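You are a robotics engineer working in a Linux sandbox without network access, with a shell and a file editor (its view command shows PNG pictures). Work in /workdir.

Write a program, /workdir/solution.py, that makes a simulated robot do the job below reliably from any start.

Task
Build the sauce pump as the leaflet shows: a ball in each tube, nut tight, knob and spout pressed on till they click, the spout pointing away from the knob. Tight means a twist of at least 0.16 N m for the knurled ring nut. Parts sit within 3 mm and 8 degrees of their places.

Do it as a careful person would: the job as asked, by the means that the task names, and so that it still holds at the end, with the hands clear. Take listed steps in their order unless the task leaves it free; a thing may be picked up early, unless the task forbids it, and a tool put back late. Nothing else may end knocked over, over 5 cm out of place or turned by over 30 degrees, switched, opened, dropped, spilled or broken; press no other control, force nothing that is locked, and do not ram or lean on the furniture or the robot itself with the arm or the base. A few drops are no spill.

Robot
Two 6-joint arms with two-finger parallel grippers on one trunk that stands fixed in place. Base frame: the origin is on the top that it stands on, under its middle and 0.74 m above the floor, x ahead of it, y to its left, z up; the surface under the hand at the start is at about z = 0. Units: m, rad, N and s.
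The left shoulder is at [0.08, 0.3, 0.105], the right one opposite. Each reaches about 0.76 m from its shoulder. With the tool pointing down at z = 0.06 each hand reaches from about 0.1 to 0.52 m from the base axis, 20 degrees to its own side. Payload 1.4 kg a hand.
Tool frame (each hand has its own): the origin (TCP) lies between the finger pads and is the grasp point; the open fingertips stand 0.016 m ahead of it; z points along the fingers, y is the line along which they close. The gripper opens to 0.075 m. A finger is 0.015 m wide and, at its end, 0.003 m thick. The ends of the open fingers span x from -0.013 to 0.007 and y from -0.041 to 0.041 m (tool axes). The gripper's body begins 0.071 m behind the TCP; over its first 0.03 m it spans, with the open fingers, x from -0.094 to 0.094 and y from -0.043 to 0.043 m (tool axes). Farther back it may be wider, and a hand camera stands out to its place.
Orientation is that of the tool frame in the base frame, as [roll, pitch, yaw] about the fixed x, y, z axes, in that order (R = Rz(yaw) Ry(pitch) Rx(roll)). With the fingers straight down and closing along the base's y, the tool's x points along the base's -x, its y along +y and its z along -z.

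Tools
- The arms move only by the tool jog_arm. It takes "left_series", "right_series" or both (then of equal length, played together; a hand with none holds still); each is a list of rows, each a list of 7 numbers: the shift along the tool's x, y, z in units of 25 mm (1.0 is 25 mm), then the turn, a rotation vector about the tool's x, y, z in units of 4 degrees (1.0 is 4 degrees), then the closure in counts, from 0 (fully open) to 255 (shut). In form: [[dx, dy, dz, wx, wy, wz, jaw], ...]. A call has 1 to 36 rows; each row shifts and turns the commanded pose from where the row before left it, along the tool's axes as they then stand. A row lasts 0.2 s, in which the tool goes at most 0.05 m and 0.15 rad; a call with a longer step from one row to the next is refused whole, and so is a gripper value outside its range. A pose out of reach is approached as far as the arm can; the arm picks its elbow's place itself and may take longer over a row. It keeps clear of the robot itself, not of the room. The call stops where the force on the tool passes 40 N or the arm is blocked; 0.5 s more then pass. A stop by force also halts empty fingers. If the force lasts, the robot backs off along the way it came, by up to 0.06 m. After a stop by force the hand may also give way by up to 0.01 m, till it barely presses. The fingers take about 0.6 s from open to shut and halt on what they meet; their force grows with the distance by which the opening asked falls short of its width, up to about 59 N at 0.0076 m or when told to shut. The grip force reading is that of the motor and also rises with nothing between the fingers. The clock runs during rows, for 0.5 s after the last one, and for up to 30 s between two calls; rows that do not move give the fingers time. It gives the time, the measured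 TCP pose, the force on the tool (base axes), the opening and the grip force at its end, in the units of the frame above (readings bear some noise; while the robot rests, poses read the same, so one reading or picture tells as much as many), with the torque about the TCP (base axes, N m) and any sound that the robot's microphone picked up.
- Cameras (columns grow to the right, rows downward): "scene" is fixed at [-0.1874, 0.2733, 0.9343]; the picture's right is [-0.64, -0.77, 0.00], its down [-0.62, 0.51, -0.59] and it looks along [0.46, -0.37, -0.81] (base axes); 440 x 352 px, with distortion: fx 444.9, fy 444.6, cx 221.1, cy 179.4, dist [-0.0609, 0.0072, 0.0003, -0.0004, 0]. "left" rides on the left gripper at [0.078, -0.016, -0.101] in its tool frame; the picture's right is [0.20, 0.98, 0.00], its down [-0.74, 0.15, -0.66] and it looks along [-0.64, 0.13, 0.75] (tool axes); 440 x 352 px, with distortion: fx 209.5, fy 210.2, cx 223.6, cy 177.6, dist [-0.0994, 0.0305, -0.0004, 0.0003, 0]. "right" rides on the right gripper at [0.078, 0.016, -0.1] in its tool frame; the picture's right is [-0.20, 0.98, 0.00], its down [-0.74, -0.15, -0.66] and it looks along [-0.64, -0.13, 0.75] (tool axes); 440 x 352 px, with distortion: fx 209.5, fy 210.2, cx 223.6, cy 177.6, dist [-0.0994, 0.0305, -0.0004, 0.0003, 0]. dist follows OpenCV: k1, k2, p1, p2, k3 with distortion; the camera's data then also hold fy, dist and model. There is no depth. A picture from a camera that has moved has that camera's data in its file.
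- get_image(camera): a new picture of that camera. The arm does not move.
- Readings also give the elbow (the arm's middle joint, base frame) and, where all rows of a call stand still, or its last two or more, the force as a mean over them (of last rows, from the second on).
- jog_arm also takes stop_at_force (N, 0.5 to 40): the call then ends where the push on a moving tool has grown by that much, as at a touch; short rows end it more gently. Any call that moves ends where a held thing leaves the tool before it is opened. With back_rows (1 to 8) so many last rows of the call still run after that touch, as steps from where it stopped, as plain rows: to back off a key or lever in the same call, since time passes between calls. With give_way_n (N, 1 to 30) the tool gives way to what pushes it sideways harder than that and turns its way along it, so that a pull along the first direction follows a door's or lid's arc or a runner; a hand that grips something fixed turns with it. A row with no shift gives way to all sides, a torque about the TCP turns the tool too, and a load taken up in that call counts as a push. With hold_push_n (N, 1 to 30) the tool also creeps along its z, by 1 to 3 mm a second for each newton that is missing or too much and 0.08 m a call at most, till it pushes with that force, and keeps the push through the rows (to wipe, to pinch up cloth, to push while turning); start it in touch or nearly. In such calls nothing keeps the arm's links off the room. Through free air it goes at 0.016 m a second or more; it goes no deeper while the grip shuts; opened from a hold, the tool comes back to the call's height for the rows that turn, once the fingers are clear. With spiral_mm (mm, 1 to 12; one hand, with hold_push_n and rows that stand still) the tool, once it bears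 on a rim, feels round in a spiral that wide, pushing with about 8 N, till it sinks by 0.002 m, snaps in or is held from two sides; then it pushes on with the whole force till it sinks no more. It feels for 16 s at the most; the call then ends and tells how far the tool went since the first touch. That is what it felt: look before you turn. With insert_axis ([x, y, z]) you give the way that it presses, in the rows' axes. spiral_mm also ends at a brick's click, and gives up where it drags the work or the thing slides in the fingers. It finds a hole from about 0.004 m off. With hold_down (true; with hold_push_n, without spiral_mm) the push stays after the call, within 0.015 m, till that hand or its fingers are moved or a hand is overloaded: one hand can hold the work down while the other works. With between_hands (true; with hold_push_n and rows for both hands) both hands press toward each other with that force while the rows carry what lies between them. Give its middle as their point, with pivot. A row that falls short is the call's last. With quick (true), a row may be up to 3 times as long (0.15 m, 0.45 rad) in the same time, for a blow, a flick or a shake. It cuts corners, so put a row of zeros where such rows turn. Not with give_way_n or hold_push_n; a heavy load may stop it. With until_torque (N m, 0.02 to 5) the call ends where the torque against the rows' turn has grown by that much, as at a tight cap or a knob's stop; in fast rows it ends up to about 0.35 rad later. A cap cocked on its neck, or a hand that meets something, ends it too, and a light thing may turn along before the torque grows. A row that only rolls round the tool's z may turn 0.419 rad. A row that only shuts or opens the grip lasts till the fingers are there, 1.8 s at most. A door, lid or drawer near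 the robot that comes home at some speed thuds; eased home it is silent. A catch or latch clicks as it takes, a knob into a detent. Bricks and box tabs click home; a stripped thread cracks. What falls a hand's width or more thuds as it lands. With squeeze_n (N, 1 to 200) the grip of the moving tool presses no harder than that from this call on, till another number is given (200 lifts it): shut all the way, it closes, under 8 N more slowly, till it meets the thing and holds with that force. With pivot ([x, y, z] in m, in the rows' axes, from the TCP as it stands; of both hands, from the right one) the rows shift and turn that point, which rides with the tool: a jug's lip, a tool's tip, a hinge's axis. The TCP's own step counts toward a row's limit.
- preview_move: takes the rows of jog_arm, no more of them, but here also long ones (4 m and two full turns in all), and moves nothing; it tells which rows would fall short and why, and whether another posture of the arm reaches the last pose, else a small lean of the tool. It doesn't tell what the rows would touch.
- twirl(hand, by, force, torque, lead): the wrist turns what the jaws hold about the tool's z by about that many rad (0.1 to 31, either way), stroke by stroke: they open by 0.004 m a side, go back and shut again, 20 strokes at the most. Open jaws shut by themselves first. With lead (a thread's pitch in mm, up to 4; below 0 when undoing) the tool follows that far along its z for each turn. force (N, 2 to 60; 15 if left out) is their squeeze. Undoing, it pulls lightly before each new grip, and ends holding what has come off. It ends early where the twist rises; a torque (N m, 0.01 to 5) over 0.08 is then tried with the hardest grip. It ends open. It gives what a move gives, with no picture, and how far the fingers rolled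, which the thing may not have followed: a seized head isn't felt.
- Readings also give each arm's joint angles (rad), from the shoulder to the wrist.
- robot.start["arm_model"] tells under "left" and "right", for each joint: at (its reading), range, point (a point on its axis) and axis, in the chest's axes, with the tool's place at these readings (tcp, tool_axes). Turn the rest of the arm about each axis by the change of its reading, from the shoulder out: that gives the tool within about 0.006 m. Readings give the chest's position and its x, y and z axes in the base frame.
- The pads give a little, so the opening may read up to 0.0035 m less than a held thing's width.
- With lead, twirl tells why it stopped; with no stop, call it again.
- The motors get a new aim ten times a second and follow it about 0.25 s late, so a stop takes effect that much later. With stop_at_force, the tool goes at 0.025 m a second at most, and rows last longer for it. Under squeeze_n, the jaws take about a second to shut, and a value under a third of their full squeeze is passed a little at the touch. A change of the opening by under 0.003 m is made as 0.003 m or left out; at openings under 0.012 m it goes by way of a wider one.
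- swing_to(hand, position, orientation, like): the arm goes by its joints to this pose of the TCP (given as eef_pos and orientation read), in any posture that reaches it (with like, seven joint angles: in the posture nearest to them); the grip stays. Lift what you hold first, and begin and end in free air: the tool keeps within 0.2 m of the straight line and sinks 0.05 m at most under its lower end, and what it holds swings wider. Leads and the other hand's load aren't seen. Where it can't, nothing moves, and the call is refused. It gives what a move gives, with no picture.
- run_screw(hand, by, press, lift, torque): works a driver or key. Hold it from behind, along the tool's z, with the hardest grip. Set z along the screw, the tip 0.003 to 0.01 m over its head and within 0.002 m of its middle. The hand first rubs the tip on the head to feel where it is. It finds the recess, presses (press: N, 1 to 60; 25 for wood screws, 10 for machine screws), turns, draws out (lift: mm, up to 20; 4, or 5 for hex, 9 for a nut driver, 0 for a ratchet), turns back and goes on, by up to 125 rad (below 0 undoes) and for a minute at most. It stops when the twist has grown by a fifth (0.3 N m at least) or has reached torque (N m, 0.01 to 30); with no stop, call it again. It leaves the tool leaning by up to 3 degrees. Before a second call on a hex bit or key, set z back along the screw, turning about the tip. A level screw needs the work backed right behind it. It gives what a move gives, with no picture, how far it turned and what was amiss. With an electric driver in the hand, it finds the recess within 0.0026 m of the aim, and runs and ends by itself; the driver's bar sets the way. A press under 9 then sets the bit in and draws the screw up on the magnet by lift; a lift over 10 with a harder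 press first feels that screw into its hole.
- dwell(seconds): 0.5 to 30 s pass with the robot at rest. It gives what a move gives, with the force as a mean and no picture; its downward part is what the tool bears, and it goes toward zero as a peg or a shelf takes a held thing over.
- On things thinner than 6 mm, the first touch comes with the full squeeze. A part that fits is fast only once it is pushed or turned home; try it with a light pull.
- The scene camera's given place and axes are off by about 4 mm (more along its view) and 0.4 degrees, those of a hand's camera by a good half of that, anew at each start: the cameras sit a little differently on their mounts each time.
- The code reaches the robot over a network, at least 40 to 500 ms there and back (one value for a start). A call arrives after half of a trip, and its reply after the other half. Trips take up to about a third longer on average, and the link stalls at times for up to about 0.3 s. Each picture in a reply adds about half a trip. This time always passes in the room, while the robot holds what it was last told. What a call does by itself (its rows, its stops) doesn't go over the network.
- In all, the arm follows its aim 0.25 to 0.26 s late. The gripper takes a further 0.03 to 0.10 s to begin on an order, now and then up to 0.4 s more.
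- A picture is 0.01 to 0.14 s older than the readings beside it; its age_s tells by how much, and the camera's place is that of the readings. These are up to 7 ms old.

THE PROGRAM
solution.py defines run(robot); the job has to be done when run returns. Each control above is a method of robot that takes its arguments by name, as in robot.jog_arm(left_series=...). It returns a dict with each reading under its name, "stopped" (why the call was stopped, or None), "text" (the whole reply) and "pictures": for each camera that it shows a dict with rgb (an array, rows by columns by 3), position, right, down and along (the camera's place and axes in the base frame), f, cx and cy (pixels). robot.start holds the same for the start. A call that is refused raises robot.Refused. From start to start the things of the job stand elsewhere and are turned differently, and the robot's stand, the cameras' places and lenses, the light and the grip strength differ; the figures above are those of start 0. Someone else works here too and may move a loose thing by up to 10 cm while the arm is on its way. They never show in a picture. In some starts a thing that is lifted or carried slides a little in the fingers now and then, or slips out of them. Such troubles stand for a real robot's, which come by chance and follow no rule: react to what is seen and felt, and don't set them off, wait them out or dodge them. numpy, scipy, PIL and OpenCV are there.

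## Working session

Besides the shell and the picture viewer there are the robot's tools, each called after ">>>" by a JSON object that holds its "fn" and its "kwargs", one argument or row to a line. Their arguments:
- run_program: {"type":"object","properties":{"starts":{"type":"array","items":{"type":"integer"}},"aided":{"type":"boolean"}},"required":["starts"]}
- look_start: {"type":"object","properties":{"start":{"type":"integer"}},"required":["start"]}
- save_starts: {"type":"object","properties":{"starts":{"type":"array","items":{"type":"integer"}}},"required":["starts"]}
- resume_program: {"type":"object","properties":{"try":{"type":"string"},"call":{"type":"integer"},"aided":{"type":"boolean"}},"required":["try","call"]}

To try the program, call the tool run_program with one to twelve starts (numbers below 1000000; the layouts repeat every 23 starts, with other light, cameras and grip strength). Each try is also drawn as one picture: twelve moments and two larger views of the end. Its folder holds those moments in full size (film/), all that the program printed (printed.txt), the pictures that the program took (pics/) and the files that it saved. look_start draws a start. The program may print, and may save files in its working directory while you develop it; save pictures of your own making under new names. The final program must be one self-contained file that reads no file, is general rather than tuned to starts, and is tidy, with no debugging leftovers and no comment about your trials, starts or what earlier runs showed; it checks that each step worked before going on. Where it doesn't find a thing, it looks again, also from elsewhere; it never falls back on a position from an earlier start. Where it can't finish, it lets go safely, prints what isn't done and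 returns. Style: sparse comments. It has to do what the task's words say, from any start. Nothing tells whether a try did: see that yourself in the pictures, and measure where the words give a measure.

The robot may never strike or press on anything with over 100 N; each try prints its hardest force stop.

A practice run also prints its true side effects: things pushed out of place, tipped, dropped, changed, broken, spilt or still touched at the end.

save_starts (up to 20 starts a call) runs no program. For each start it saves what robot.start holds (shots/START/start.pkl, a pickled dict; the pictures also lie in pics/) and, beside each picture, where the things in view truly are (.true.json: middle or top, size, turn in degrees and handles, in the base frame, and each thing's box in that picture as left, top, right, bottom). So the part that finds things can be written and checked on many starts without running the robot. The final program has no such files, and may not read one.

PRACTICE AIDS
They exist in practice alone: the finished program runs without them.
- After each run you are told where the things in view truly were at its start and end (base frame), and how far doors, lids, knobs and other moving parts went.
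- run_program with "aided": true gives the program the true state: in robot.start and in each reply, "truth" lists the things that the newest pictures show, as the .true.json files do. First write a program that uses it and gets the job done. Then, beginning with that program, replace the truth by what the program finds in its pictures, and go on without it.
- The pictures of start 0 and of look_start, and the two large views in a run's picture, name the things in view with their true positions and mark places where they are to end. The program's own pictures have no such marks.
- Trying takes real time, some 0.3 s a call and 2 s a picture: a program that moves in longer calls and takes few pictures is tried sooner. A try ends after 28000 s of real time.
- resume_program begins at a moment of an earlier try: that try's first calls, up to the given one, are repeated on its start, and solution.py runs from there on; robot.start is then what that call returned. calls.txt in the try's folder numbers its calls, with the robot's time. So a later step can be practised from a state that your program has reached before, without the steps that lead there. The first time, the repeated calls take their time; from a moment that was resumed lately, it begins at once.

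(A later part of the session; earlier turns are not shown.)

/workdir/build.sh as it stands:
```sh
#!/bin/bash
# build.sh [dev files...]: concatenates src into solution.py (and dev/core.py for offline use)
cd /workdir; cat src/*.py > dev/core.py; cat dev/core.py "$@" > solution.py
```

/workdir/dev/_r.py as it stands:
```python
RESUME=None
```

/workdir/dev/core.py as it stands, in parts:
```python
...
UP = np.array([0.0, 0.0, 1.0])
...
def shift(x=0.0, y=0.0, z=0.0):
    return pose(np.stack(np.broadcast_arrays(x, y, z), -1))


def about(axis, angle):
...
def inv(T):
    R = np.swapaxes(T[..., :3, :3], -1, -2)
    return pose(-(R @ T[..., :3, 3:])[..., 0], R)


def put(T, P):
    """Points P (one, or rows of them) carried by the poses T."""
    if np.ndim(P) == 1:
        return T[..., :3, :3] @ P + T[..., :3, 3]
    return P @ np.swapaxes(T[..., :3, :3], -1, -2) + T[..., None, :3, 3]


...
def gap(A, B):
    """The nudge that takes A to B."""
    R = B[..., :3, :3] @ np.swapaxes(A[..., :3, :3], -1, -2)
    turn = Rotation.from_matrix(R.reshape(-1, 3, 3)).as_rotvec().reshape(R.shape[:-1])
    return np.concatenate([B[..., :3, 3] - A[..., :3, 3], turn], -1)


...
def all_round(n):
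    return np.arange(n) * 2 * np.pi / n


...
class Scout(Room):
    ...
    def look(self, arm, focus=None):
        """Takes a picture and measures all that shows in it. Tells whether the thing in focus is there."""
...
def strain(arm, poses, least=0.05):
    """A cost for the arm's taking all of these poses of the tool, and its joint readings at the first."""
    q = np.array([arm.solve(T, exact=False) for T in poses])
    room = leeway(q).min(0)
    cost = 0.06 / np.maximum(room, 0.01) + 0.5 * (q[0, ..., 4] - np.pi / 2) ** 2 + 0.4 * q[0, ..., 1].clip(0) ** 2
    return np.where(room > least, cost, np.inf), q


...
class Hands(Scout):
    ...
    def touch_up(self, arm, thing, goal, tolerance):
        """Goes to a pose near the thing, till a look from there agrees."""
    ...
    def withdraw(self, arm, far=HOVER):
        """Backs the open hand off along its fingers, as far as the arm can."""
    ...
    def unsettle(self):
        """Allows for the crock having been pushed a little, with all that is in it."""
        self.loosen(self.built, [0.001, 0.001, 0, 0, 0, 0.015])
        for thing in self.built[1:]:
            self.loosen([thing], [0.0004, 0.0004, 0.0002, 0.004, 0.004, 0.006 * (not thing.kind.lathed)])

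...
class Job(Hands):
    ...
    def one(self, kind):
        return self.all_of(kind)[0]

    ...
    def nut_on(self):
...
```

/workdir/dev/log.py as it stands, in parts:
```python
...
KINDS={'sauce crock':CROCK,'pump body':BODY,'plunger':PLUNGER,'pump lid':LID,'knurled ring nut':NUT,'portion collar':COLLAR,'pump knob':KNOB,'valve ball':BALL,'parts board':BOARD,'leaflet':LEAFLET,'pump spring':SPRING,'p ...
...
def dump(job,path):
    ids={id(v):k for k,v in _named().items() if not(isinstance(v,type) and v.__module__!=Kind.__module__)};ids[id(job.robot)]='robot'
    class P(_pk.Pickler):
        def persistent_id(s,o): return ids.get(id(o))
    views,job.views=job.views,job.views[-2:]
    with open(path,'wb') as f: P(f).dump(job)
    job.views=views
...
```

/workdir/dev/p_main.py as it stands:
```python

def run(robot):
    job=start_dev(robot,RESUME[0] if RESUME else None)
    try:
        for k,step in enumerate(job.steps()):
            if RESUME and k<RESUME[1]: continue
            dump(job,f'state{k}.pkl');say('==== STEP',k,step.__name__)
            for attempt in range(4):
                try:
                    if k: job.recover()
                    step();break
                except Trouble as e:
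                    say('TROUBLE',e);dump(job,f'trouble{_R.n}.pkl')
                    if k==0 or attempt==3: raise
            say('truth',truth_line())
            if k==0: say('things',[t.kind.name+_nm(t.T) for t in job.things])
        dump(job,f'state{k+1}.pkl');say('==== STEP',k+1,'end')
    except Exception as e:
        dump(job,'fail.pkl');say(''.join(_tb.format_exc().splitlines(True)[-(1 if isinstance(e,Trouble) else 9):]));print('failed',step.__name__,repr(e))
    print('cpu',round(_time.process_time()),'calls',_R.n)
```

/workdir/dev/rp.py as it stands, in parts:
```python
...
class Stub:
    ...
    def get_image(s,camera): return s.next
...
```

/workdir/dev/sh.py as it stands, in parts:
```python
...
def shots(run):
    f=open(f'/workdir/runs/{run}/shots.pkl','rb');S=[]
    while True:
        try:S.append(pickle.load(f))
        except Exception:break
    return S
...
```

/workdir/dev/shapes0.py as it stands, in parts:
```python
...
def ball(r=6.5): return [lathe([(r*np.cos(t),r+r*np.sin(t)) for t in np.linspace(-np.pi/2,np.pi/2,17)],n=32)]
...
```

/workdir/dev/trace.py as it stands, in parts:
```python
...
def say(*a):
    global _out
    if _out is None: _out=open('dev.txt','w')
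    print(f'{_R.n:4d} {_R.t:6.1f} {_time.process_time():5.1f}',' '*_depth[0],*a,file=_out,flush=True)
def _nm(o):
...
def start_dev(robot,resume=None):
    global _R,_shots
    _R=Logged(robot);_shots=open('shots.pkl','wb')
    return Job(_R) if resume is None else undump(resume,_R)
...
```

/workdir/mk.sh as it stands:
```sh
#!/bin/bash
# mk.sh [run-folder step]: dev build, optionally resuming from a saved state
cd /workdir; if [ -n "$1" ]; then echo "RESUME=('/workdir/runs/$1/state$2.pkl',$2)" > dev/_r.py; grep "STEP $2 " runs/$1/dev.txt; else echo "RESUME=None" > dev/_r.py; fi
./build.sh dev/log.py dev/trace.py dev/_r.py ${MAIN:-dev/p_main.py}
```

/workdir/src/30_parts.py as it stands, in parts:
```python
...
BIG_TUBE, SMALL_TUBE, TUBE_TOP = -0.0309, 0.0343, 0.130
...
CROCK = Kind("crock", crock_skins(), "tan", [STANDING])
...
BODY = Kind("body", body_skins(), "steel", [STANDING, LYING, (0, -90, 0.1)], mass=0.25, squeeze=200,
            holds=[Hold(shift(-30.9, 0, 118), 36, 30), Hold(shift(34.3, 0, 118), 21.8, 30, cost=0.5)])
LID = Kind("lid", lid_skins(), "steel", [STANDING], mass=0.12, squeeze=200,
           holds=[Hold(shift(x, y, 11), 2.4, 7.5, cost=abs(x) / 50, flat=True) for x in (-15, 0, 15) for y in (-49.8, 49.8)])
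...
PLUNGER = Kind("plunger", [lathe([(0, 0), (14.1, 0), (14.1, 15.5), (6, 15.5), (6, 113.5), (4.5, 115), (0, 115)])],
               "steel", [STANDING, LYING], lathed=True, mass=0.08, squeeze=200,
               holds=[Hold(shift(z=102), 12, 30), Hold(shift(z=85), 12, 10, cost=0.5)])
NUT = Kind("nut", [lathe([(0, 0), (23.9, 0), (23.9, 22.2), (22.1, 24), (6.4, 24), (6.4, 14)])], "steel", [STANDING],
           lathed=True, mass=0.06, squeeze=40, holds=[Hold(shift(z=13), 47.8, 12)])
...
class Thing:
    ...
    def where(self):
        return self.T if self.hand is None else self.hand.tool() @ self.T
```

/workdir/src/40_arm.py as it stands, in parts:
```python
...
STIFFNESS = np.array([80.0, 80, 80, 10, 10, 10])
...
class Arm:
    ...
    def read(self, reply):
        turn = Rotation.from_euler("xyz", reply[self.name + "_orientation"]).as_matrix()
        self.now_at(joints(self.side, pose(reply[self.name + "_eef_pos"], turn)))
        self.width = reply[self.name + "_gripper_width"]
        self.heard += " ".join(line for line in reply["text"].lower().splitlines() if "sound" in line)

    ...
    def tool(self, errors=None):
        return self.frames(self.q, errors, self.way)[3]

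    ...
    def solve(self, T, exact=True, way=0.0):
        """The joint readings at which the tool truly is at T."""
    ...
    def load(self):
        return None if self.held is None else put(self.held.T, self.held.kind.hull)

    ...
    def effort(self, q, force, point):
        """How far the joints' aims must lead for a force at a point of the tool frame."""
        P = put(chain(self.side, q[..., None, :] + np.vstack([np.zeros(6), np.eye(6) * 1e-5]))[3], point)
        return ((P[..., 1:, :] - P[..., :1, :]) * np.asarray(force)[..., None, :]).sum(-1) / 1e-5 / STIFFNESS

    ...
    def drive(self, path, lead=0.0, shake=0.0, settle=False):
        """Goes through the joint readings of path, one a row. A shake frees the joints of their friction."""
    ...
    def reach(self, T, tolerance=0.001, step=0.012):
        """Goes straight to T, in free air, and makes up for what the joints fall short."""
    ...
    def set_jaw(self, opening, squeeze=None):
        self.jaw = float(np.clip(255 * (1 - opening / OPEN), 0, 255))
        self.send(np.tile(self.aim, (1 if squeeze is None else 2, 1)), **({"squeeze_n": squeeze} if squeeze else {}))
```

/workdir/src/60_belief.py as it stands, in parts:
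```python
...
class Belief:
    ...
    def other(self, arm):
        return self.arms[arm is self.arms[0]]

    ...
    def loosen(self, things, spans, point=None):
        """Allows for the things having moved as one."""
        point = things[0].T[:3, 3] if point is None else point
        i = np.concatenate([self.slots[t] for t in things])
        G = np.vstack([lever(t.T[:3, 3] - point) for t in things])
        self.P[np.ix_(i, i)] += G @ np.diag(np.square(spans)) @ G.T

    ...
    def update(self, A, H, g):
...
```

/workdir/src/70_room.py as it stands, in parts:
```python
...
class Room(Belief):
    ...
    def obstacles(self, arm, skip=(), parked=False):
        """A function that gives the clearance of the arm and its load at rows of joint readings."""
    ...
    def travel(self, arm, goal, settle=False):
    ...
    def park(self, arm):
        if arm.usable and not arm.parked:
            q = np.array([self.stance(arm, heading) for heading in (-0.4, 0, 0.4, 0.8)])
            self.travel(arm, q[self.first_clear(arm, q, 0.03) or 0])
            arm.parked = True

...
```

View /workdir/v/a.png

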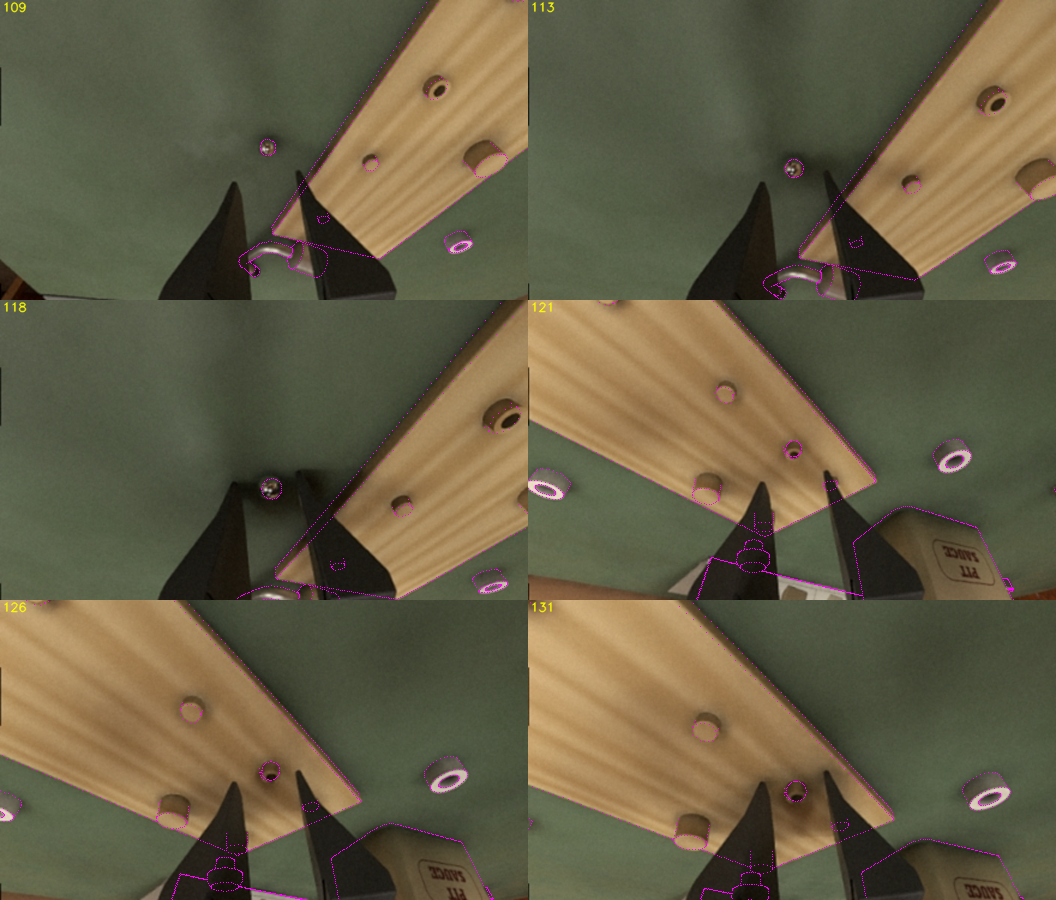

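```bash
cd /workdir; sed -n '/^class Scout/,$p' src/80_find.py
```

```text
class Scout(Room):
    """Looks for the things."""

    def __init__(self, robot):
        super().__init__(robot)
        self.views, self.table, self.rim = [], {}, None

    def on_table(self, P):
        far = np.min([size(P[..., :2] - [0.06, 0.3 * arm.side]) for arm in self.arms], 0)
        inside = (P[..., :2] @ self.rim[:, :2].T + self.rim[:, 2]).max(-1) < -0.01
        for leaflet in self.all_of(LEAFLET):
            inside &= (self.before_wall(P) > 0.175) | (abs((P - leaflet.T[:3, 3]) @ leaflet.T[:3, 0]) > 0.24)
        return inside & (far > 0.08) & (size(P[..., :2]) > 0.075) & (P[..., 0] > 0.02) & (self.before_wall(P) > 0.08)

    def note_table(self):
        """Learns the table's colour in each camera, and from that how far the table goes."""
        middle = (abs(CELLS[:, :2] - [0.3, 0]) < [0.2, 0.45]).all(1)
        seen = [(v, v.sees(v.project(CELLS)) & (size(CELLS - v.T[:3, 3]) < 0.9), chroma(pick(v.rgb, v.project(CELLS))))
                for v in self.views]
        for arm in {v.arm for v in self.views}:
            self.table[arm] = np.median(np.vstack([c[ok & middle] for v, ok, c in seen if v.arm is arm]), 0)
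        votes = sum(ok * np.where(size((c - self.table[v.arm])[:, ::2]) < 0.07, 1, -1) for v, ok, c in seen)
        top = cv2.morphologyEx(np.uint8(votes > 0).reshape(len(np.unique(CELLS[:, 0])), -1), cv2.MORPH_OPEN, np.ones((3, 3)))
        self.rim = ConvexHull(CELLS[(top.ravel() > 0) | middle, :2]).equations

    def part_from_ground(self, views):
        for board in self.all_of(BOARD):
            for view in views:
                view.part_from_ground(self.table[view.arm], board.T)

    def hunt(self, kind, views, skip, near, count, finest):
        """The likeliest poses of a kind in the views, best first, each with its merit."""
        known = [t for t in self.things if t is not skip]
        clues = [Clues(view, kind, known, self.table[view.arm]) for view in views]
        boards = [t.T for t in known if t.kind is BOARD]
        taken = cKDTree(np.vstack([POLE[:1, :2]] + [put(t.where(), t.kind.points)[:, :2] for t in known if t.kind is not BOARD]))
        odds = np.array([0.5] + [0.5 / (len(kind.rests) - 1)] * (len(kind.rests) - 1) if len(kind.rests) > 1 else [1])

        def grounded(T, lift):
            near_board = sum((abs(put(inv(B), put(T, kind.shape.middle))[:, :2]) < [0.135, 0.08]).all(1) for B in boards)
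            lift = np.clip(lift, 0, 0.016 * near_board * (kind.shape.radius < 0.07))
            T[:, 2, 3] += lift - put(T, kind.corners)[..., 2].min(1) * (kind is not LEAFLET) - T[:, 2, 3] * (kind is LEAFLET)
            return T, lift

        def allowed(T):
            middle = put(T, kind.shape.middle)
            for crock in (t.T for t in known if t.kind is CROCK):
                middle[(abs(put(inv(crock), middle)[:, :2]) < [0.072, 0.047]).all(1)] = 0
            good = self.on_table(middle) & (taken.query(middle[:, :2], distance_upper_bound=0.01)[0] > 0.0055)
            return good & (near is None or size(middle[:, :2] - near[0][:2]) < near[1])

        rest = RANDOM.choice(len(odds), count, p=odds)
        T = about(2, RANDOM.uniform(0, 2 * np.pi, count)) @ kind.rests[rest]
        T = nudge(T, RANDOM.normal(size=(count, 6)) * kind.wobble[rest, None] * [0, 0, 0, 1, 1, 0])
        T[:, 2, 3] = -put(T, kind.corners)[..., 2].min(1)
        P = put(T, RANDOM.choice(kind.shape.P, (count, 1)))[:, 0]
        spots = np.vstack([clue.spots(P[:, 2] + 0.01 * RANDOM.integers(2, size=count) * bool(boards)) for clue in clues])
        spots = spots[self.on_table(spots) & (near is None or size(spots[:, :2] - near[0][:2]) < near[1] + kind.shape.radius)]
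        votes = np.maximum(sum(clue.vote(spots) for clue in clues), 0) ** 2 if len(spots) else np.zeros(1)
        if not votes.any():
            return []
        spots, order = RANDOM.choice(spots, count, p=votes / votes.sum()), np.argsort(P[:, 2])
        i = order[np.searchsorted(P[order, 2], spots[:, 2] - RANDOM.uniform(0, 0.01, count)).clip(0, count - 1)]
        i = np.where(RANDOM.random(count) < 0.3, np.arange(count), i)
        (T, lift), rest = grounded(shift(*(spots - P[i])[:, :2].T) @ T[i], RANDOM.choice([0, 0.01], count)), rest[i]
        coarsest = float(np.clip(kind.shape.radius * 70, 1.3, 7))
        for stage, keep in enumerate((150, 80, 50, 30, 20, 5)):
            blur = coarsest * (finest / coarsest) ** (stage / 5)
            score = merit(clues, T, blur, 24 if stage == 0 else 48) - 10 * ~allowed(T)
            best = distinct(T, score, keep, 0.03, max(keep // 6, 1))
            if keep == 5:
                return [(score[i], T[i], kind.wobble[rest[i]]) for i in best]
            i = np.r_[best, RANDOM.choice(best, 1000)]
            step = RANDOM.normal(size=(len(i), 6)) * blur * 0.0016 * RANDOM.uniform(0.3, 1, (len(i), 1))
            step[:len(best)] = 0
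            step[:, 3:] /= kind.shape.radius * 0.7
            step[:, 3:5] *= kind.wobble[rest[i], None] > 0
            centre = shift(*kind.shape.middle)
            (T, lift), rest = grounded(nudge(T[i] @ centre, step) @ inv(centre), lift[i] + step[:, 2]), rest[i]

    def confirm(self, kind, T, wobble, views, skip=None, spread=0.0):
        """Fits a pose that the hunt gave. Returns the share of the outline found, its length, and the fitted pose."""
        others = [(t.kind.shape, t.where()) for t in self.things if t is not skip]
        hull = put(T, kind.hull)
        views = sorted(views, key=lambda v: -v.sees(v.project(hull)).mean() / size(hull.mean(0) - v.T[:3, 3]) ** 2)[:5]
        turn = 0.003 / kind.shape.radius
        spans = np.r_[[0.003 + spread / 4] * 3, [turn * (wobble > 0) + 0.001 + spread] * 2, turn + spread]
        own = doubt(T, spans, hull.mean(0))
        camera = [doubt(T, np.repeat([0.0007, 0.002], 3), v.T[:3, 3]) for v in views]
        S = np.kron(np.ones((len(views),) * 2), own) + block_diag(*camera)
        x, _, _, support, length, _ = fit([(v, kind.shape, T, others) for v in views], S)
        return support @ length / (length.sum() + 1e-9), length.sum(), nudge(T, length @ x / (length.sum() + 1e-9))

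    def best_guess(self, kind, views, skip=None, near=None, spread=0.0, count=8000):
        """Merit, share of the outline found, pose and wobble of the best find."""
        finds = [(0.0, 0.0, None, 0.0)]
        for score, T, wobble in self.hunt(kind, views, skip, near, count, 3 if spread else 1.2)[:3]:
            support, length, fitted = self.confirm(kind, T, wobble, views, skip, spread)
            if score > 0.02 and length > 30:
                finds.append((score, support, T if spread else fitted, wobble))
        return max(finds, key=lambda find: find[0] + find[1])

    def rest(self, thing, T, across):
        """Takes a thing to lie on the table or the board, at about T."""
        kind = thing.kind
        if kind.lathed and kind.flips and T[2, 2] < 0:
            T = T @ about(0, np.pi) @ shift(z=-2 * kind.shape.middle[2])
        turn = 0.0 if kind.lathed else across / kind.shape.radius
        if lean(T) < 0.12:
            T = shift(T[0, 3], T[1, 3], 0.01 * (T[2, 3] > 0.005)) @ about(2, yaw(T))
            spans = resting(across, turn) if kind.shape.radius > 0.035 else [across, across, 0.001, 0.01, 0.01, 0]
            self.reset(thing, T, spans)
        else:
            self.reset(thing, T, np.repeat([across, across / kind.shape.radius], 3), put(T, kind.shape.middle))

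    def look(self, arm, focus=None):
        """Takes a picture and measures all that shows in it. Tells whether the thing in focus is there."""
        view = self.photograph(arm)
        self.part_from_ground([view])
        if arm.held is not None:
            self.loosen([arm.held], [0.0003, 0.0001, 0.0003, 0.005, 0.01, 0.005], np.zeros(3))
        apart = [t for t in self.things if t is focus or t.hand is not None]
        seen = self.observe(view, [t for t in self.things if t not in apart])
        for thing in apart:
            seen.update(self.observe(view, [thing]))
        for thing, there in seen.items():
            thing.missed_in = None if there or thing.hand else thing.missed_in or view
        self.views = self.views[-39:] + [view]
        return seen.get(focus)

    def coverage(self, view, cameras, cells):
        """How well cameras like that of the view, at these poses, show the cells."""
        Q, eye = put(inv(cameras), cells), cameras[..., None, :3, 3]
        good = view.sees(view.lens(Q)) * np.minimum(0.27 / np.maximum(Q[..., 2], 0.01), 1) ** 2
        for crock in self.all_of(CROCK):
            for z in (0.03, 0.07, CROCK_TOP):
                P = put(inv(crock.T), cells + (eye - cells) * z / eye[..., 2:])
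                good = good * (abs(P[..., :2]) > [0.08, 0.055]).any(-1)
        return good * np.minimum(unit(eye - cells)[..., 2] / 0.75, 1) ** 2

    def look_at(self, cells, need, near=0.24, far=0.4, arms=None):
        """Moves to where the cells show best, as weighted by their need, and looks."""
        options = []
        for arm in arms or [a for a in self.arms if a.usable]:
            q, cameras = self.outlooks(arm, cells[RANDOM.choice(len(cells), 300, p=need / need.sum())], near, far, 8000)
            high = np.flatnonzero(arm.frames(q)[3][:, 2, 3] > TALLEST + 0.04)[:300]
            gain = self.coverage(arm.first_view, cameras[high], cells) @ need
            gain *= 1 if arm.held is None else 0.01 / max(arm.held.kind.shape.radius, 0.02)
            gain *= (1 if arm.parked else 1.3) / (1 + 0.4 * size((q[high] - arm.q) * SWEEP))
            order = np.argsort(-gain)
            i = self.first_clear(arm, q[high[order]], 0.02, TALLEST)
            if i is not None:
                options.append((gain[order[i]], arm, q[high[order[i]]]))
        if not options:
            raise Trouble("no camera gets a view")
        _, arm, q = max(options, key=lambda option: option[0])
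        self.park(self.other(arm))
        self.travel(arm, q)
        self.look(arm)

    def explore(self, views, near=None, arms=None):
        """Looks at what the views have shown least of."""
        cells = CELLS[self.on_table(CELLS) & (self.before_wall(CELLS) > 0.15)]
        reach = np.min([size(cells[:, :2] - [0.06, 0.3 * a.side]) for a in arms or self.arms], 0)
        need = np.where((reach < 0.58) & (abs(cells[:, 1] + 0.12) < 0.54) & (cells[:, 0] > 0.07), 1, 0.05)
        if near is not None:
            need = np.exp(-(size(cells[:, :2] - near[0][:2]) / near[1]) ** 2)
        for view in views:
            need = need * (1 - 0.6 * self.coverage(view, view.T, cells))
        most = np.argsort(-need)[:600]
        self.look_at(cells[most], need[most] + 1e-9, arms=arms)

    def locate(self, thing, since, near=None, tries=12):
        """Finds a loose thing in the views from the given one on, with more of them till it is sure."""
        kind, eyed = thing.kind, []
        for attempt in range(tries):
            views = self.views[self.views.index(since) if since in self.views else 0:]
            score, support, T, _ = self.best_guess(kind, views, thing, near, count=5000 if kind.lathed else 10000)
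            sureness = score + support - kind.least
            looks = sum(T is not None and size(put(T, kind.shape.middle) - P) < 0.008 for P in eyed)
            if support > kind.least + 0.03 and sureness > (0.42, 0.33, 0.25)[min(looks, 2)] + 0.15 * (kind is BALL):
                self.rest(thing, T, 0.003)
                thing.missed_in = None
                if kind is LID:
                    self.turn_about(thing, views)
                return
            with contextlib.suppress(Trouble):
                if sureness > 0.1 and looks < 3 and attempt % 4 < 3:
                    eyed.append(put(T, kind.shape.middle))
                    hull = put(T, kind.corners)
                    self.look_at(hull, np.ones(len(hull)), 0.2 + kind.shape.radius, 0.3 + kind.shape.radius)
                else:
                    self.explore(views, near)
            if near is not None and attempt > 2:
                near = near[0], near[1] * 1.3
        raise Trouble(f"the {kind.name} is not to be found")

    def landmark(self, kind, views):
        """Finds a large thing in a single view, for which the arm need not be calibrated."""
        def amount(view):
            below = view.rays(grid(np.arange(2, ROWS, 5), np.arange(2, 440, 5))[:, ::-1])[:, 2] < -0.3
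            return Clues(view, kind, self.things, self.table[view.arm]).tint[2::5, 2::5].ravel() @ below

        finds = [self.best_guess(kind, [view], spread=0.04, count=5000) for view in sorted(views, key=amount)[-7:]]
        finds = [(score * support ** 2, T) for score, support, T, _ in finds if score > 0.1 and support > 0.45]
        if finds:
            weights, T = (np.array(part) for part in zip(*finds))
            apart = size(T[:, None, :2, 3] - T[:, :2, 3]) + 0.2 * abs(np.sin(yaw(T)[:, None] - yaw(T)))
            self.add(kind, T[(np.exp(-(apart / 0.05) ** 2) @ weights).argmax()], resting(0.025, 0.08))
        return bool(finds)

    def agreement(self, thing, T, views):
        """How many pixels of the outline the views would confirm if the thing lay at T, less those they would not."""
        others, total = [(t.kind.shape, t.where()) for t in self.things if t is not thing], 0.0
        for view in views:
            _, offset, weight, length = view.evidence(thing.kind.shape, T, view.visible_edges(thing.kind.shape, T, others), 2)
            total += weight @ np.exp(-(offset / 1.5) ** 2) - 0.2 * length
        return total

    def turn_about(self, thing, views):
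        """Settles which way round a nearly symmetric thing lies. Tells whether it had to be turned."""
        turned = thing.T @ about(2, np.pi)
        wrong = self.agreement(thing, turned, views) > self.agreement(thing, thing.T, views)
        if wrong:
            thing.T = turned
        return wrong

    def look_round(self, arm):
        for heading, tilt in ((0, 0.8), (0.6, 0.8), (1.1, 0.6)):
            q = self.stance(arm, heading, tilt)
            if self.first_clear(arm, q[None], 0.02, TALLEST) is not None:
                with contextlib.suppress(Trouble):
                    self.travel(arm, q)
                    self.views.append(self.photograph(arm))
                    if arm.first_view is None:
                        arm.first_view, arm.usable = self.views[-1], True
                        self.sight_fingers(arm.first_view)
        self.note_table()

    def survey(self):
        left, right = self.arms
        self.look_round(left)
        self.landmark(LEAFLET, self.views)
        self.park(left)
        self.look_round(right)
        for arm, count in ((right, 8), (left, 4)):
            for _ in range(count * arm.usable):
                with contextlib.suppress(Trouble):
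                    self.explore(self.views, arms=[arm])
        self.note_table()
        self.chart()

    def chart(self):
        for kind in (BOARD, LEAFLET):
            if not self.all_of(kind) and not self.landmark(kind, self.views):
                raise Trouble(f"the {kind.name} is not to be found")
        self.calibrate(self.views)
        self.part_from_ground(self.views)
        for kind in (CROCK, KNOB, LID):
            score, support, T, _ = self.best_guess(kind, self.views)
            if score > 0.3 and support > kind.least:
                self.rest(self.add(kind, T, resting(0)), T, 0.003)
        for _ in range(2):
            self.calibrate(self.views)
            if not any([self.turn_about(t, self.views) for t in self.things if t.kind in (BOARD, LID)]):
                break
        self.note_table()
        self.part_from_ground(self.views)
        self.things = self.things[:2]
        for kind in (CROCK, KNOB, LID, BODY, PLUNGER, NUT, COLLAR, COLLAR, SPOUT, SPRING, BALL, BALL):
            self.locate(self.add(kind, shift(z=-1), resting(0)), None)
            if kind in (LID, NUT):
                self.review(self.views)
```

```bash
cd /workdir
cat > dev/x_nut.py <<'E'
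def tr(job):
    job.robot.get_image(camera='scene');a=dict((o['name'],o) for o in _R.last)
    job.robot.get_image(camera=job.cur.name);a.update((o['name'],o) for o in _R.last)
    return ' | '.join(f"{KINDS[n].name} {o['centre'][:2]} {o['foot_top_z'][0]} y{o['yaw']:.0f} t{o['tilt']}" for n,o in a.items() if KINDS.get(n) in (CROCK,BODY,LID,NUT,PLUNGER))
def sweep(job,centre,width,n=13):
    options=[]
    for arm in job.arms:
        clearance=job.obstacles(arm,parked=True)
        for tilt in np.radians(np.arange(-30,31,6)):
            W=shift(*centre)@about(2,-all_round(48))@about(1,np.pi+tilt)@shift(0.002)
            cost,q=strain(arm,[W,W@shift(z=-0.015)])
            i=np.flatnonzero(np.isfinite(cost))
            if len(i): cost[i]+=np.where(clearance(arm.solve(W[i]),width+0.012)>0,0,np.inf)
            w=(np.arange(48)[:,None]+np.arange(n))%48
            total=cost[w].mean(1)+3*abs(tilt)+np.where(abs(np.diff(q[0][w],axis=1)).max((1,2))<0.4,0,np.inf)
            total=np.nan_to_num(total,nan=np.inf)
            options.append((total.min(),arm,W[w[total.argmin()]],tilt))
    return min(options,key=lambda o:o[0])
def twist(arm,W):
    d=(arm.solve(W@inv(W)@shift(*W[:3,3])@about(2,-0.01)@shift(*-W[:3,3])@W)-arm.solve(W))/0.01
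    return (STIFFNESS*(arm.aim-arm.bias-arm.q))@d
def run(robot):
    job=start_dev(robot,RESUME[0])
    try:
        nut,body=job.one(NUT),job.one(BODY)
        centre=lambda: np.r_[put(body.T,np.array([BIG_TUBE,0,0]))[:2],nut.T[2,3]+0.021]
        cost,arm,W,tilt=sweep(job,centre(),0.048);job.cur=arm
        say('sweep',cost,arm.name,tilt,_nm(W[0]),_nm(W[-1]))
        job.park(job.other(arm));arm.jaw=0.0
        job.travel(arm,arm.solve(W[0]@shift(z=-0.015)));job.look(arm,nut)
        G=inv(shift(*W[0][:3,3]-W[0][:3,0]*0.002))@W
        say(tr(job))
        for k in range(16):
            job.touch_up(arm,nut,lambda:shift(*centre())@G[0],0.001)
            arm.set_jaw(0,SQ)
            W=shift(*centre())@G;path=arm.solve(W)
            arm.drive(path,arm.effort(path,-PRESS*UP,np.zeros(3)))
            t1=twist(arm,W[-1]);say('twist',round(t1,3),'lag',((arm.aim-arm.bias-arm.q)*1000).round(),'dz',((arm.tool()-W[-1])[:3,3]*1000).round(1))
            say(tr(job))
            arm.set_jaw(0.06)
            job.unsettle();job.loosen([nut],[0,0,0.002,0,0,0]);job.look(arm,nut)
            say(k,tr(job),'est nut',_nm(nut.T),'body',_nm(body.T))
            arm.drive(arm.solve(shift(*centre())@G[::-2]))
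    except Exception as e:
        say(_tb.format_exc())
SQ,PRESS=6,2
E
sed -i 's/if "sound" in line/if line.startswith("heard")/' src/40_arm.py
MAIN=dev/x_nut.py ./mk.sh 016_start1 8
```

```text
 233  486.7  60.1  ==== STEP 8 end
```

>>> {"fn": "resume_program", "kwargs": {
  "try": "016_start1",
  "call": 233,
  "aided": true
}}

```text
start 1: the program ran to its end; ended at 761 s after 193 calls; force stops 0; side effects: pump nut is still touched; pump plunger is still touched; picture: runs/017_start1/film.png
truly, at the start (base frame, m): sauce crock middle [0.19, -0.102, 0.055], turned 50.0 degrees; pump body middle [0.305, 0.081, 0.065], turned -131.0 degrees; valve ball middle [0.349, -0.37, 0.017], turned 20.0 degrees; pump spring middle [0.224, -0.308, 0.025], turned 148.0 degrees; plunger middle [0.311, -0.005, 0.058], turned -42.0 degrees; pump lid middle [0.276, 0.254, 0.009], turned -22.0 degrees; portion collar middle [0.557, -0.436, 0.007], turned 0.0 degrees; portion collar middle [0.478, -0.4, 0.007], turned -137.0 degrees; knurled ring nut middle [0.101, -0.012, 0.012], turned 134.0 degrees; pump knob middle [0.524, -0.301, 0.016], turned -75.0 degrees; pump spout middle [0.524, -0.566, 0.013], turned -133.0 degrees; parts board middle [0.364, -0.368, 0.014], turned -77.0 degrees
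truly, at the end (base frame, m): sauce crock middle [0.19, -0.102, 0.055], turned 50.0 degrees; pump body middle [0.188, -0.103, 0.073], turned -132.0 degrees; plunger middle [0.209, -0.08, 0.148], turned -76.0 degrees; pump lid middle [0.189, -0.102, 0.119], turned -130.0 degrees; portion collar middle [0.557, -0.436, 0.007], turned 0.0 degrees; portion collar middle [0.478, -0.4, 0.007], turned -137.0 degrees; knurled ring nut middle [0.209, -0.08, 0.134], turned -141.0 degrees; pump knob middle [0.524, -0.301, 0.016], turned -75.0 degrees; pump spout middle [0.524, -0.566, 0.013], turned -133.0 degrees; parts board middle [0.364, -0.368, 0.014], turned -77.0 degrees; leaflet middle [0.637, -0.093, 0.133], turned -75.0 degrees
```

```bash
cd /workdir; grep -vE "reach|look|set_jaw" runs/017_start1/dev.txt | cut -c1-4,18- | sed -E 's/crock [^|]*\| //; s/plunger [^|]*\| //' | cut -c1-230 | head -52; grep set_jaw runs/017_start1/dev.txt | head -4
```

```text
   0  sweep 0.8117433614867675 right -0.10471975511965978 T[209.7 -82.6 152.5]l174y-82 T[207.5 -80.9 152.5]l174y-172
   5  body [0.19, -0.103] 0.008 y-129 t0 | lid [0.191, -0.104] 0.11 y-129 t0 | nut [0.209, -0.078] 0.131 y-143 t0
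  15  twist 0.237 lag [-8. -7. 16.  1. 11. 10.] dz [-1.2  0.6 -1.4]
  17  body [0.19, -0.102] 0.008 y-129 t0 | lid [0.191, -0.104] 0.11 y-129 t0 | nut [0.21, -0.078] 0.13 y129 t0
  21  0 body [0.19, -0.102] 0.008 y-129 t0 | lid [0.191, -0.104] 0.11 y-129 t0 | nut [0.21, -0.078] 0.13 y129 t0 est nut T[209.1 -79.  130.5]l1y-68 body T[ 189.4 -103.7    8.3]l0y-129
  30  twist 0.271 lag [-8. -5. 13.  8.  4. 16.] dz [ 0.   0.5 -1.7]
  32  body [0.189, -0.102] 0.008 y-130 t0 | lid [0.19, -0.103] 0.11 y-129 t0 | nut [0.209, -0.078] 0.13 y41 t0
  36  1 body [0.19, -0.102] 0.008 y-130 t0 | lid [0.19, -0.103] 0.11 y-129 t0 | nut [0.209, -0.078] 0.13 y41 t0 est nut T[209.  -78.8 129.9]l1y-69 body T[ 189.4 -103.4    8.3]l0y-129
  43  twist 0.228 lag [-8. -1. 15.  9.  2. 12.] dz [ 0.6  0.8 -0.5]
  45  body [0.189, -0.102] 0.008 y-130 t0 | lid [0.19, -0.103] 0.11 y-130 t0 | nut [0.209, -0.078] 0.129 y-49 t0
  49  2 body [0.189, -0.102] 0.008 y-130 t0 | lid [0.19, -0.103] 0.11 y-130 t0 | nut [0.209, -0.078] 0.129 y-49 t0 est nut T[208.9 -78.7 129.1]l1y-69 body T[ 189.3 -103.2    8.3]l0y-128
  54  twist 0.23 lag [-10.  -3.  14.   7.  -1.  11.] dz [ 0.3  0.3 -1.1]
  56  body [0.189, -0.102] 0.008 y-131 t0 | lid [0.19, -0.103] 0.11 y-130 t0 | nut [0.209, -0.078] 0.128 y-138 t0
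  60  3 body [0.189, -0.102] 0.008 y-131 t0 | lid [0.19, -0.103] 0.11 y-130 t0 | nut [0.209, -0.078] 0.128 y-138 t0 est nut T[209.2 -78.9 128.4]l1y-68 body T[ 189.4 -103.1    8.3]l1y-128
  67  twist 0.294 lag [-8. -8. 19.  7. -1. 15.] dz [ 1.6  0.8 -1.4]
  69  body [0.189, -0.102] 0.008 y-131 t0 | lid [0.189, -0.103] 0.11 y-130 t0 | nut [0.209, -0.078] 0.127 y132 t0
  73  4 body [0.189, -0.102] 0.008 y-131 t0 | lid [0.189, -0.103] 0.11 y-130 t0 | nut [0.209, -0.078] 0.127 y132 t0 est nut T[209.1 -78.8 127.6]l1y-69 body T[ 189.2 -103.1    8.3]l1y-128
  82  twist 0.154 lag [-10.  -2.  15.   7.  -7.   4.] dz [ 1.   0.  -0.7]
  84  body [0.189, -0.102] 0.008 y-131 t0 | lid [0.189, -0.102] 0.11 y-130 t0 | nut [0.209, -0.078] 0.127 y41 t0
  88  5 body [0.189, -0.102] 0.008 y-131 t0 | lid [0.189, -0.102] 0.11 y-130 t0 | nut [0.209, -0.078] 0.127 y41 t0 est nut T[208.9 -78.8 126.8]l1y-69 body T[ 189.2 -103.1    8.3]l1y-128
  98  twist 0.197 lag [-8. -2. 13. 10. -5. 10.] dz [ 1.7 -0.  -1.2]
 100  body [0.189, -0.102] 0.008 y-131 t0 | lid [0.189, -0.102] 0.11 y-130 t0 | nut [0.209, -0.078] 0.126 y-48 t0
 104  6 body [0.189, -0.102] 0.008 y-131 t0 | lid [0.189, -0.102] 0.11 y-130 t0 | nut [0.209, -0.078] 0.126 y-48 t0 est nut T[209.1 -78.8 126. ]l1y-68 body T[ 189.3 -103.3    8.5]l1y-128
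 115  twist 0.203 lag [-5.  1. 10. 10.  3. 14.] dz [ 0.7 -0.4 -0.9]
 117  body [0.189, -0.102] 0.008 y-132 t0 | lid [0.189, -0.102] 0.11 y-130 t0 | nut [0.21, -0.079] 0.125 y-138 t0
 121  7 body [0.189, -0.102] 0.008 y-132 t0 | lid [0.189, -0.102] 0.11 y-130 t0 | nut [0.21, -0.079] 0.125 y-139 t0 est nut T[209.3 -79.4 125.4]l1y-69 body T[ 189.2 -103.8    8.5]l1y-128
 131  twist 0.183 lag [-2. -3. 15.  6.  5.  9.] dz [ 1.3  0.  -0.7]
 133  body [0.189, -0.102] 0.008 y-132 t0 | lid [0.189, -0.102] 0.11 y-130 t0 | nut [0.21, -0.079] 0.124 y131 t0
 137  8 body [0.189, -0.102] 0.008 y-132 t0 | lid [0.189, -0.102] 0.11 y-130 t0 | nut [0.21, -0.079] 0.124 y131 t0 est nut T[209.7 -79.7 124.6]l1y-69 body T[ 189.2 -104.2    8.4]l1y-128
 144  twist 0.227 lag [-3. -4. 16.  8.  6. 13.] dz [ 1.4  0.5 -0.8]
 146  body [0.189, -0.102] 0.008 y-132 t0 | lid [0.189, -0.102] 0.11 y-130 t0 | nut [0.21, -0.079] 0.124 y41 t0
 150  9 body [0.189, -0.102] 0.008 y-132 t0 | lid [0.189, -0.102] 0.11 y-130 t0 | nut [0.21, -0.079] 0.124 y41 t0 est nut T[209.5 -79.7 123.8]l1y-69 body T[ 189.  -104.2    8.4]l1y-128
 161  twist 0.23 lag [-6. -5. 17.  3.  1. 11.] dz [ 0.8 -0.1 -0.8]
 163  body [0.188, -0.103] 0.008 y-132 t0 | lid [0.189, -0.102] 0.11 y-130 t0 | nut [0.209, -0.079] 0.123 y-48 t0
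 167  10 body [0.188, -0.103] 0.008 y-132 t0 | lid [0.189, -0.102] 0.11 y-130 t0 | nut [0.209, -0.079] 0.123 y-48 t0 est nut T[209.3 -79.9 122.8]l1y-69 body T[ 188.8 -104.5    8.5]l1y-128
 177  twist 0.408 lag [-4. -3. 17.  6.  8. 31.] dz [ 0.7 -0.2 -0.3]
 179  body [0.188, -0.103] 0.008 y-132 t0 | lid [0.189, -0.102] 0.11 y-130 t0 | nut [0.209, -0.08] 0.122 y-132 t0
 183  11 body [0.188, -0.103] 0.008 y-132 t0 | lid [0.189, -0.102] 0.11 y-130 t0 | nut [0.209, -0.08] 0.122 y-132 t0 est nut T[209.3 -80.2 121.9]l1y-69 body T[ 188.7 -104.7    8.5]l2y-128
 193  TEXT stopped in row 11 (right hand): the held thing left the tool; the commanded pose is now the measured one ["right joints allow a turn about the tool's z of: [1.745, -2.618]", 'stopped in row 11 (right hand): the held thi
 193  Traceback (most recent call last):
  Fipy", line 2094, in run
    h,arm.effort(path,-PRESS*UP,np.zeros(3)))
    ^^^^^^^^^^^^^^^^^^^^^^^^^^^^^^^^^^^^^^^^^
  Fipy", line 558, in drive
    vstack([aims + extra, end if settle or shake else aims[-1] + extra[-1]]))
    ^^^^^^^^^^^^^^^^^^^^^^^^^^^^^^^^^^^^^^^^^^^^^^^^^^^^^^^^^^^^^^^^^^^^^^^^^
  Fipy", line 544, in send
    (f"the {self.name} arm {reply['stopped']}")
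<rune: the right arm stopped in row 11 (right hand): the held thing left the tool; the commanded pose is now the measured one

  14  514.7   1.7  set_jaw 0 6 = None w 46.4
  18  519.7   1.7  set_jaw 0.060 = None w 60.2
  29  536.1   2.1  set_jaw 0 6 = None w 46.1
  33  541.0   2.1  set_jaw 0.060 = None w 60.2
```

```bash
cd /workdir/dev; export OMP_NUM_THREADS=1 OPENBLAS_NUM_THREADS=1; grep look ../runs/017_start1/dev.txt | cut -c1-150 | sed -n '1,4p;$p'; python - <<'E'
import pickle
f=open('../runs/017_start1/shots.pkl','rb');L=[]
while 1:
    try: L.append(pickle.load(f)[0])
    except EOFError: break
print(sorted(set(L)))
E
```

```text
   3  497.8   1.4  look right nut = True  leaf+94 lid+45 body+47 plun+42 nut+44/0.6mm
   9  506.0   1.5  look right nut = True  croc+50 lid+40 body+45 plun+65 nut+50/0.5mm
  11  508.7   1.6  look right nut = True  croc+57 lid+42 body+44 plun+63 nut+51/0.4mm
  13  511.5   1.7  look right nut = True  croc+49 lid+45 body+43 plun+60 nut+50/0.3mm
 191  755.5   6.3  look right nut = True  croc+56 lid+63 body+43 plun+67 nut+52/0.3mm
[3, 9, 11, 13, 19, 26, 28, 34, 39, 41, 47, 52, 58, 63, 65, 71, 78, 80, 86, 91, 96, 102, 109, 111, 113, 119, 124, 126, 129, 135, 140, 142, 148, 155, 157, 159, 165, 170, 173, 175, 181, 186, 189, 191]
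```

```bash
cd /workdir; python - <<'E'
s=open('dev/x_nut.py').read()
a=s.index("        for k in range(16):");b=s.index("    except Exception")
s=s[:a]+'''        for k in range(11):
            arm.reach(shift(*centre())@G[0],0.0015)
            arm.set_jaw(0,SQ)
            W=shift(*centre())@G;path=arm.solve(W)
            arm.drive(path,arm.effort(path,-PRESS*UP,np.zeros(3)))
            arm.set_jaw(0.06)
            job.unsettle();job.loosen([nut],[0,0,0.002,0,0,0]);job.look(arm,nut)
            arm.drive(arm.solve(shift(*centre())@G[::-2]))
        dump(job,'state9.pkl');say('==== STEP 9 x')
        for k in range(2):
            job.touch_up(arm,nut,lambda:shift(*centre())@G[0],0.001)
            say(tr(job));arm.set_jaw(0,40)
            for a in ([0,30,60,68,72,76,80,84,88,92] if k==0 else np.arange(0,60,3)):
                W=shift(*centre())@about(2,-np.radians(a))@G[0];path=arm.solve(W)[None]
                if a in(30,60): path=np.linspace(arm.goal,path[0],6)[1:]
                arm.drive(path,arm.effort(path,-8*UP,np.zeros(3)))
                t=twist(arm,W);say(a,'twist',round(t,3),'lag',((arm.aim-arm.bias-arm.q-arm.effort(path,-8*UP,np.zeros(3))[-1])*1000).round(),'turned',round(np.degrees(gap(shift(*centre())@G[0],arm.tool())[5]),1),tr(job))
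                if t>1.6: break
            arm.drive(arm.q);arm.set_jaw(0.06);say(tr(job))
            arm.drive(arm.solve(shift(*centre())@about(2,-np.radians(np.linspace(a,0,8)))@G[0]))
        job.withdraw(arm);job.park(arm);say(tr(job))
'''+s[b:]
s=s.replace('nut.T[2,3]+0.021','nut.T[2,3]+0.025')
open('dev/x_nut.py','w').write(s)
E
MAIN=dev/x_nut.py ./mk.sh 016_start1 8
```

```text
 233  486.7  60.1  ==== STEP 8 end
```

>>> {"fn": "resume_program", "kwargs": {
  "try": "016_start1",
  "call": 233,
  "aided": true
}}

```text
start 1: the program ran to its end; ended at 728 s after 193 calls; force stops 0; side effects: none; picture: runs/018_start1/film.png
truly, at the start (base frame, m): sauce crock middle [0.19, -0.102, 0.055], turned 50.0 degrees; pump body middle [0.305, 0.081, 0.065], turned -131.0 degrees; valve ball middle [0.349, -0.37, 0.017], turned 20.0 degrees; pump spring middle [0.224, -0.308, 0.025], turned 148.0 degrees; plunger middle [0.311, -0.005, 0.058], turned -42.0 degrees; pump lid middle [0.276, 0.254, 0.009], turned -22.0 degrees; portion collar middle [0.557, -0.436, 0.007], turned 0.0 degrees; portion collar middle [0.478, -0.4, 0.007], turned -137.0 degrees; knurled ring nut middle [0.101, -0.012, 0.012], turned 134.0 degrees; pump knob middle [0.524, -0.301, 0.016], turned -75.0 degrees; pump spout middle [0.524, -0.566, 0.013], turned -133.0 degrees; parts board middle [0.364, -0.368, 0.014], turned -77.0 degrees
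truly, at the end (base frame, m): sauce crock middle [0.19, -0.102, 0.055], turned 50.0 degrees; pump body middle [0.188, -0.103, 0.073], turned -132.0 degrees; plunger middle [0.209, -0.08, 0.148], turned -66.0 degrees; pump lid middle [0.189, -0.102, 0.119], turned -131.0 degrees; portion collar middle [0.557, -0.436, 0.007], turned 0.0 degrees; portion collar middle [0.478, -0.4, 0.007], turned -137.0 degrees; knurled ring nut middle [0.209, -0.08, 0.134], turned -147.0 degrees; pump knob middle [0.524, -0.301, 0.016], turned -75.0 degrees; pump spout middle [0.524, -0.566, 0.013], turned -133.0 degrees; parts board middle [0.364, -0.368, 0.014], turned -77.0 degrees
```

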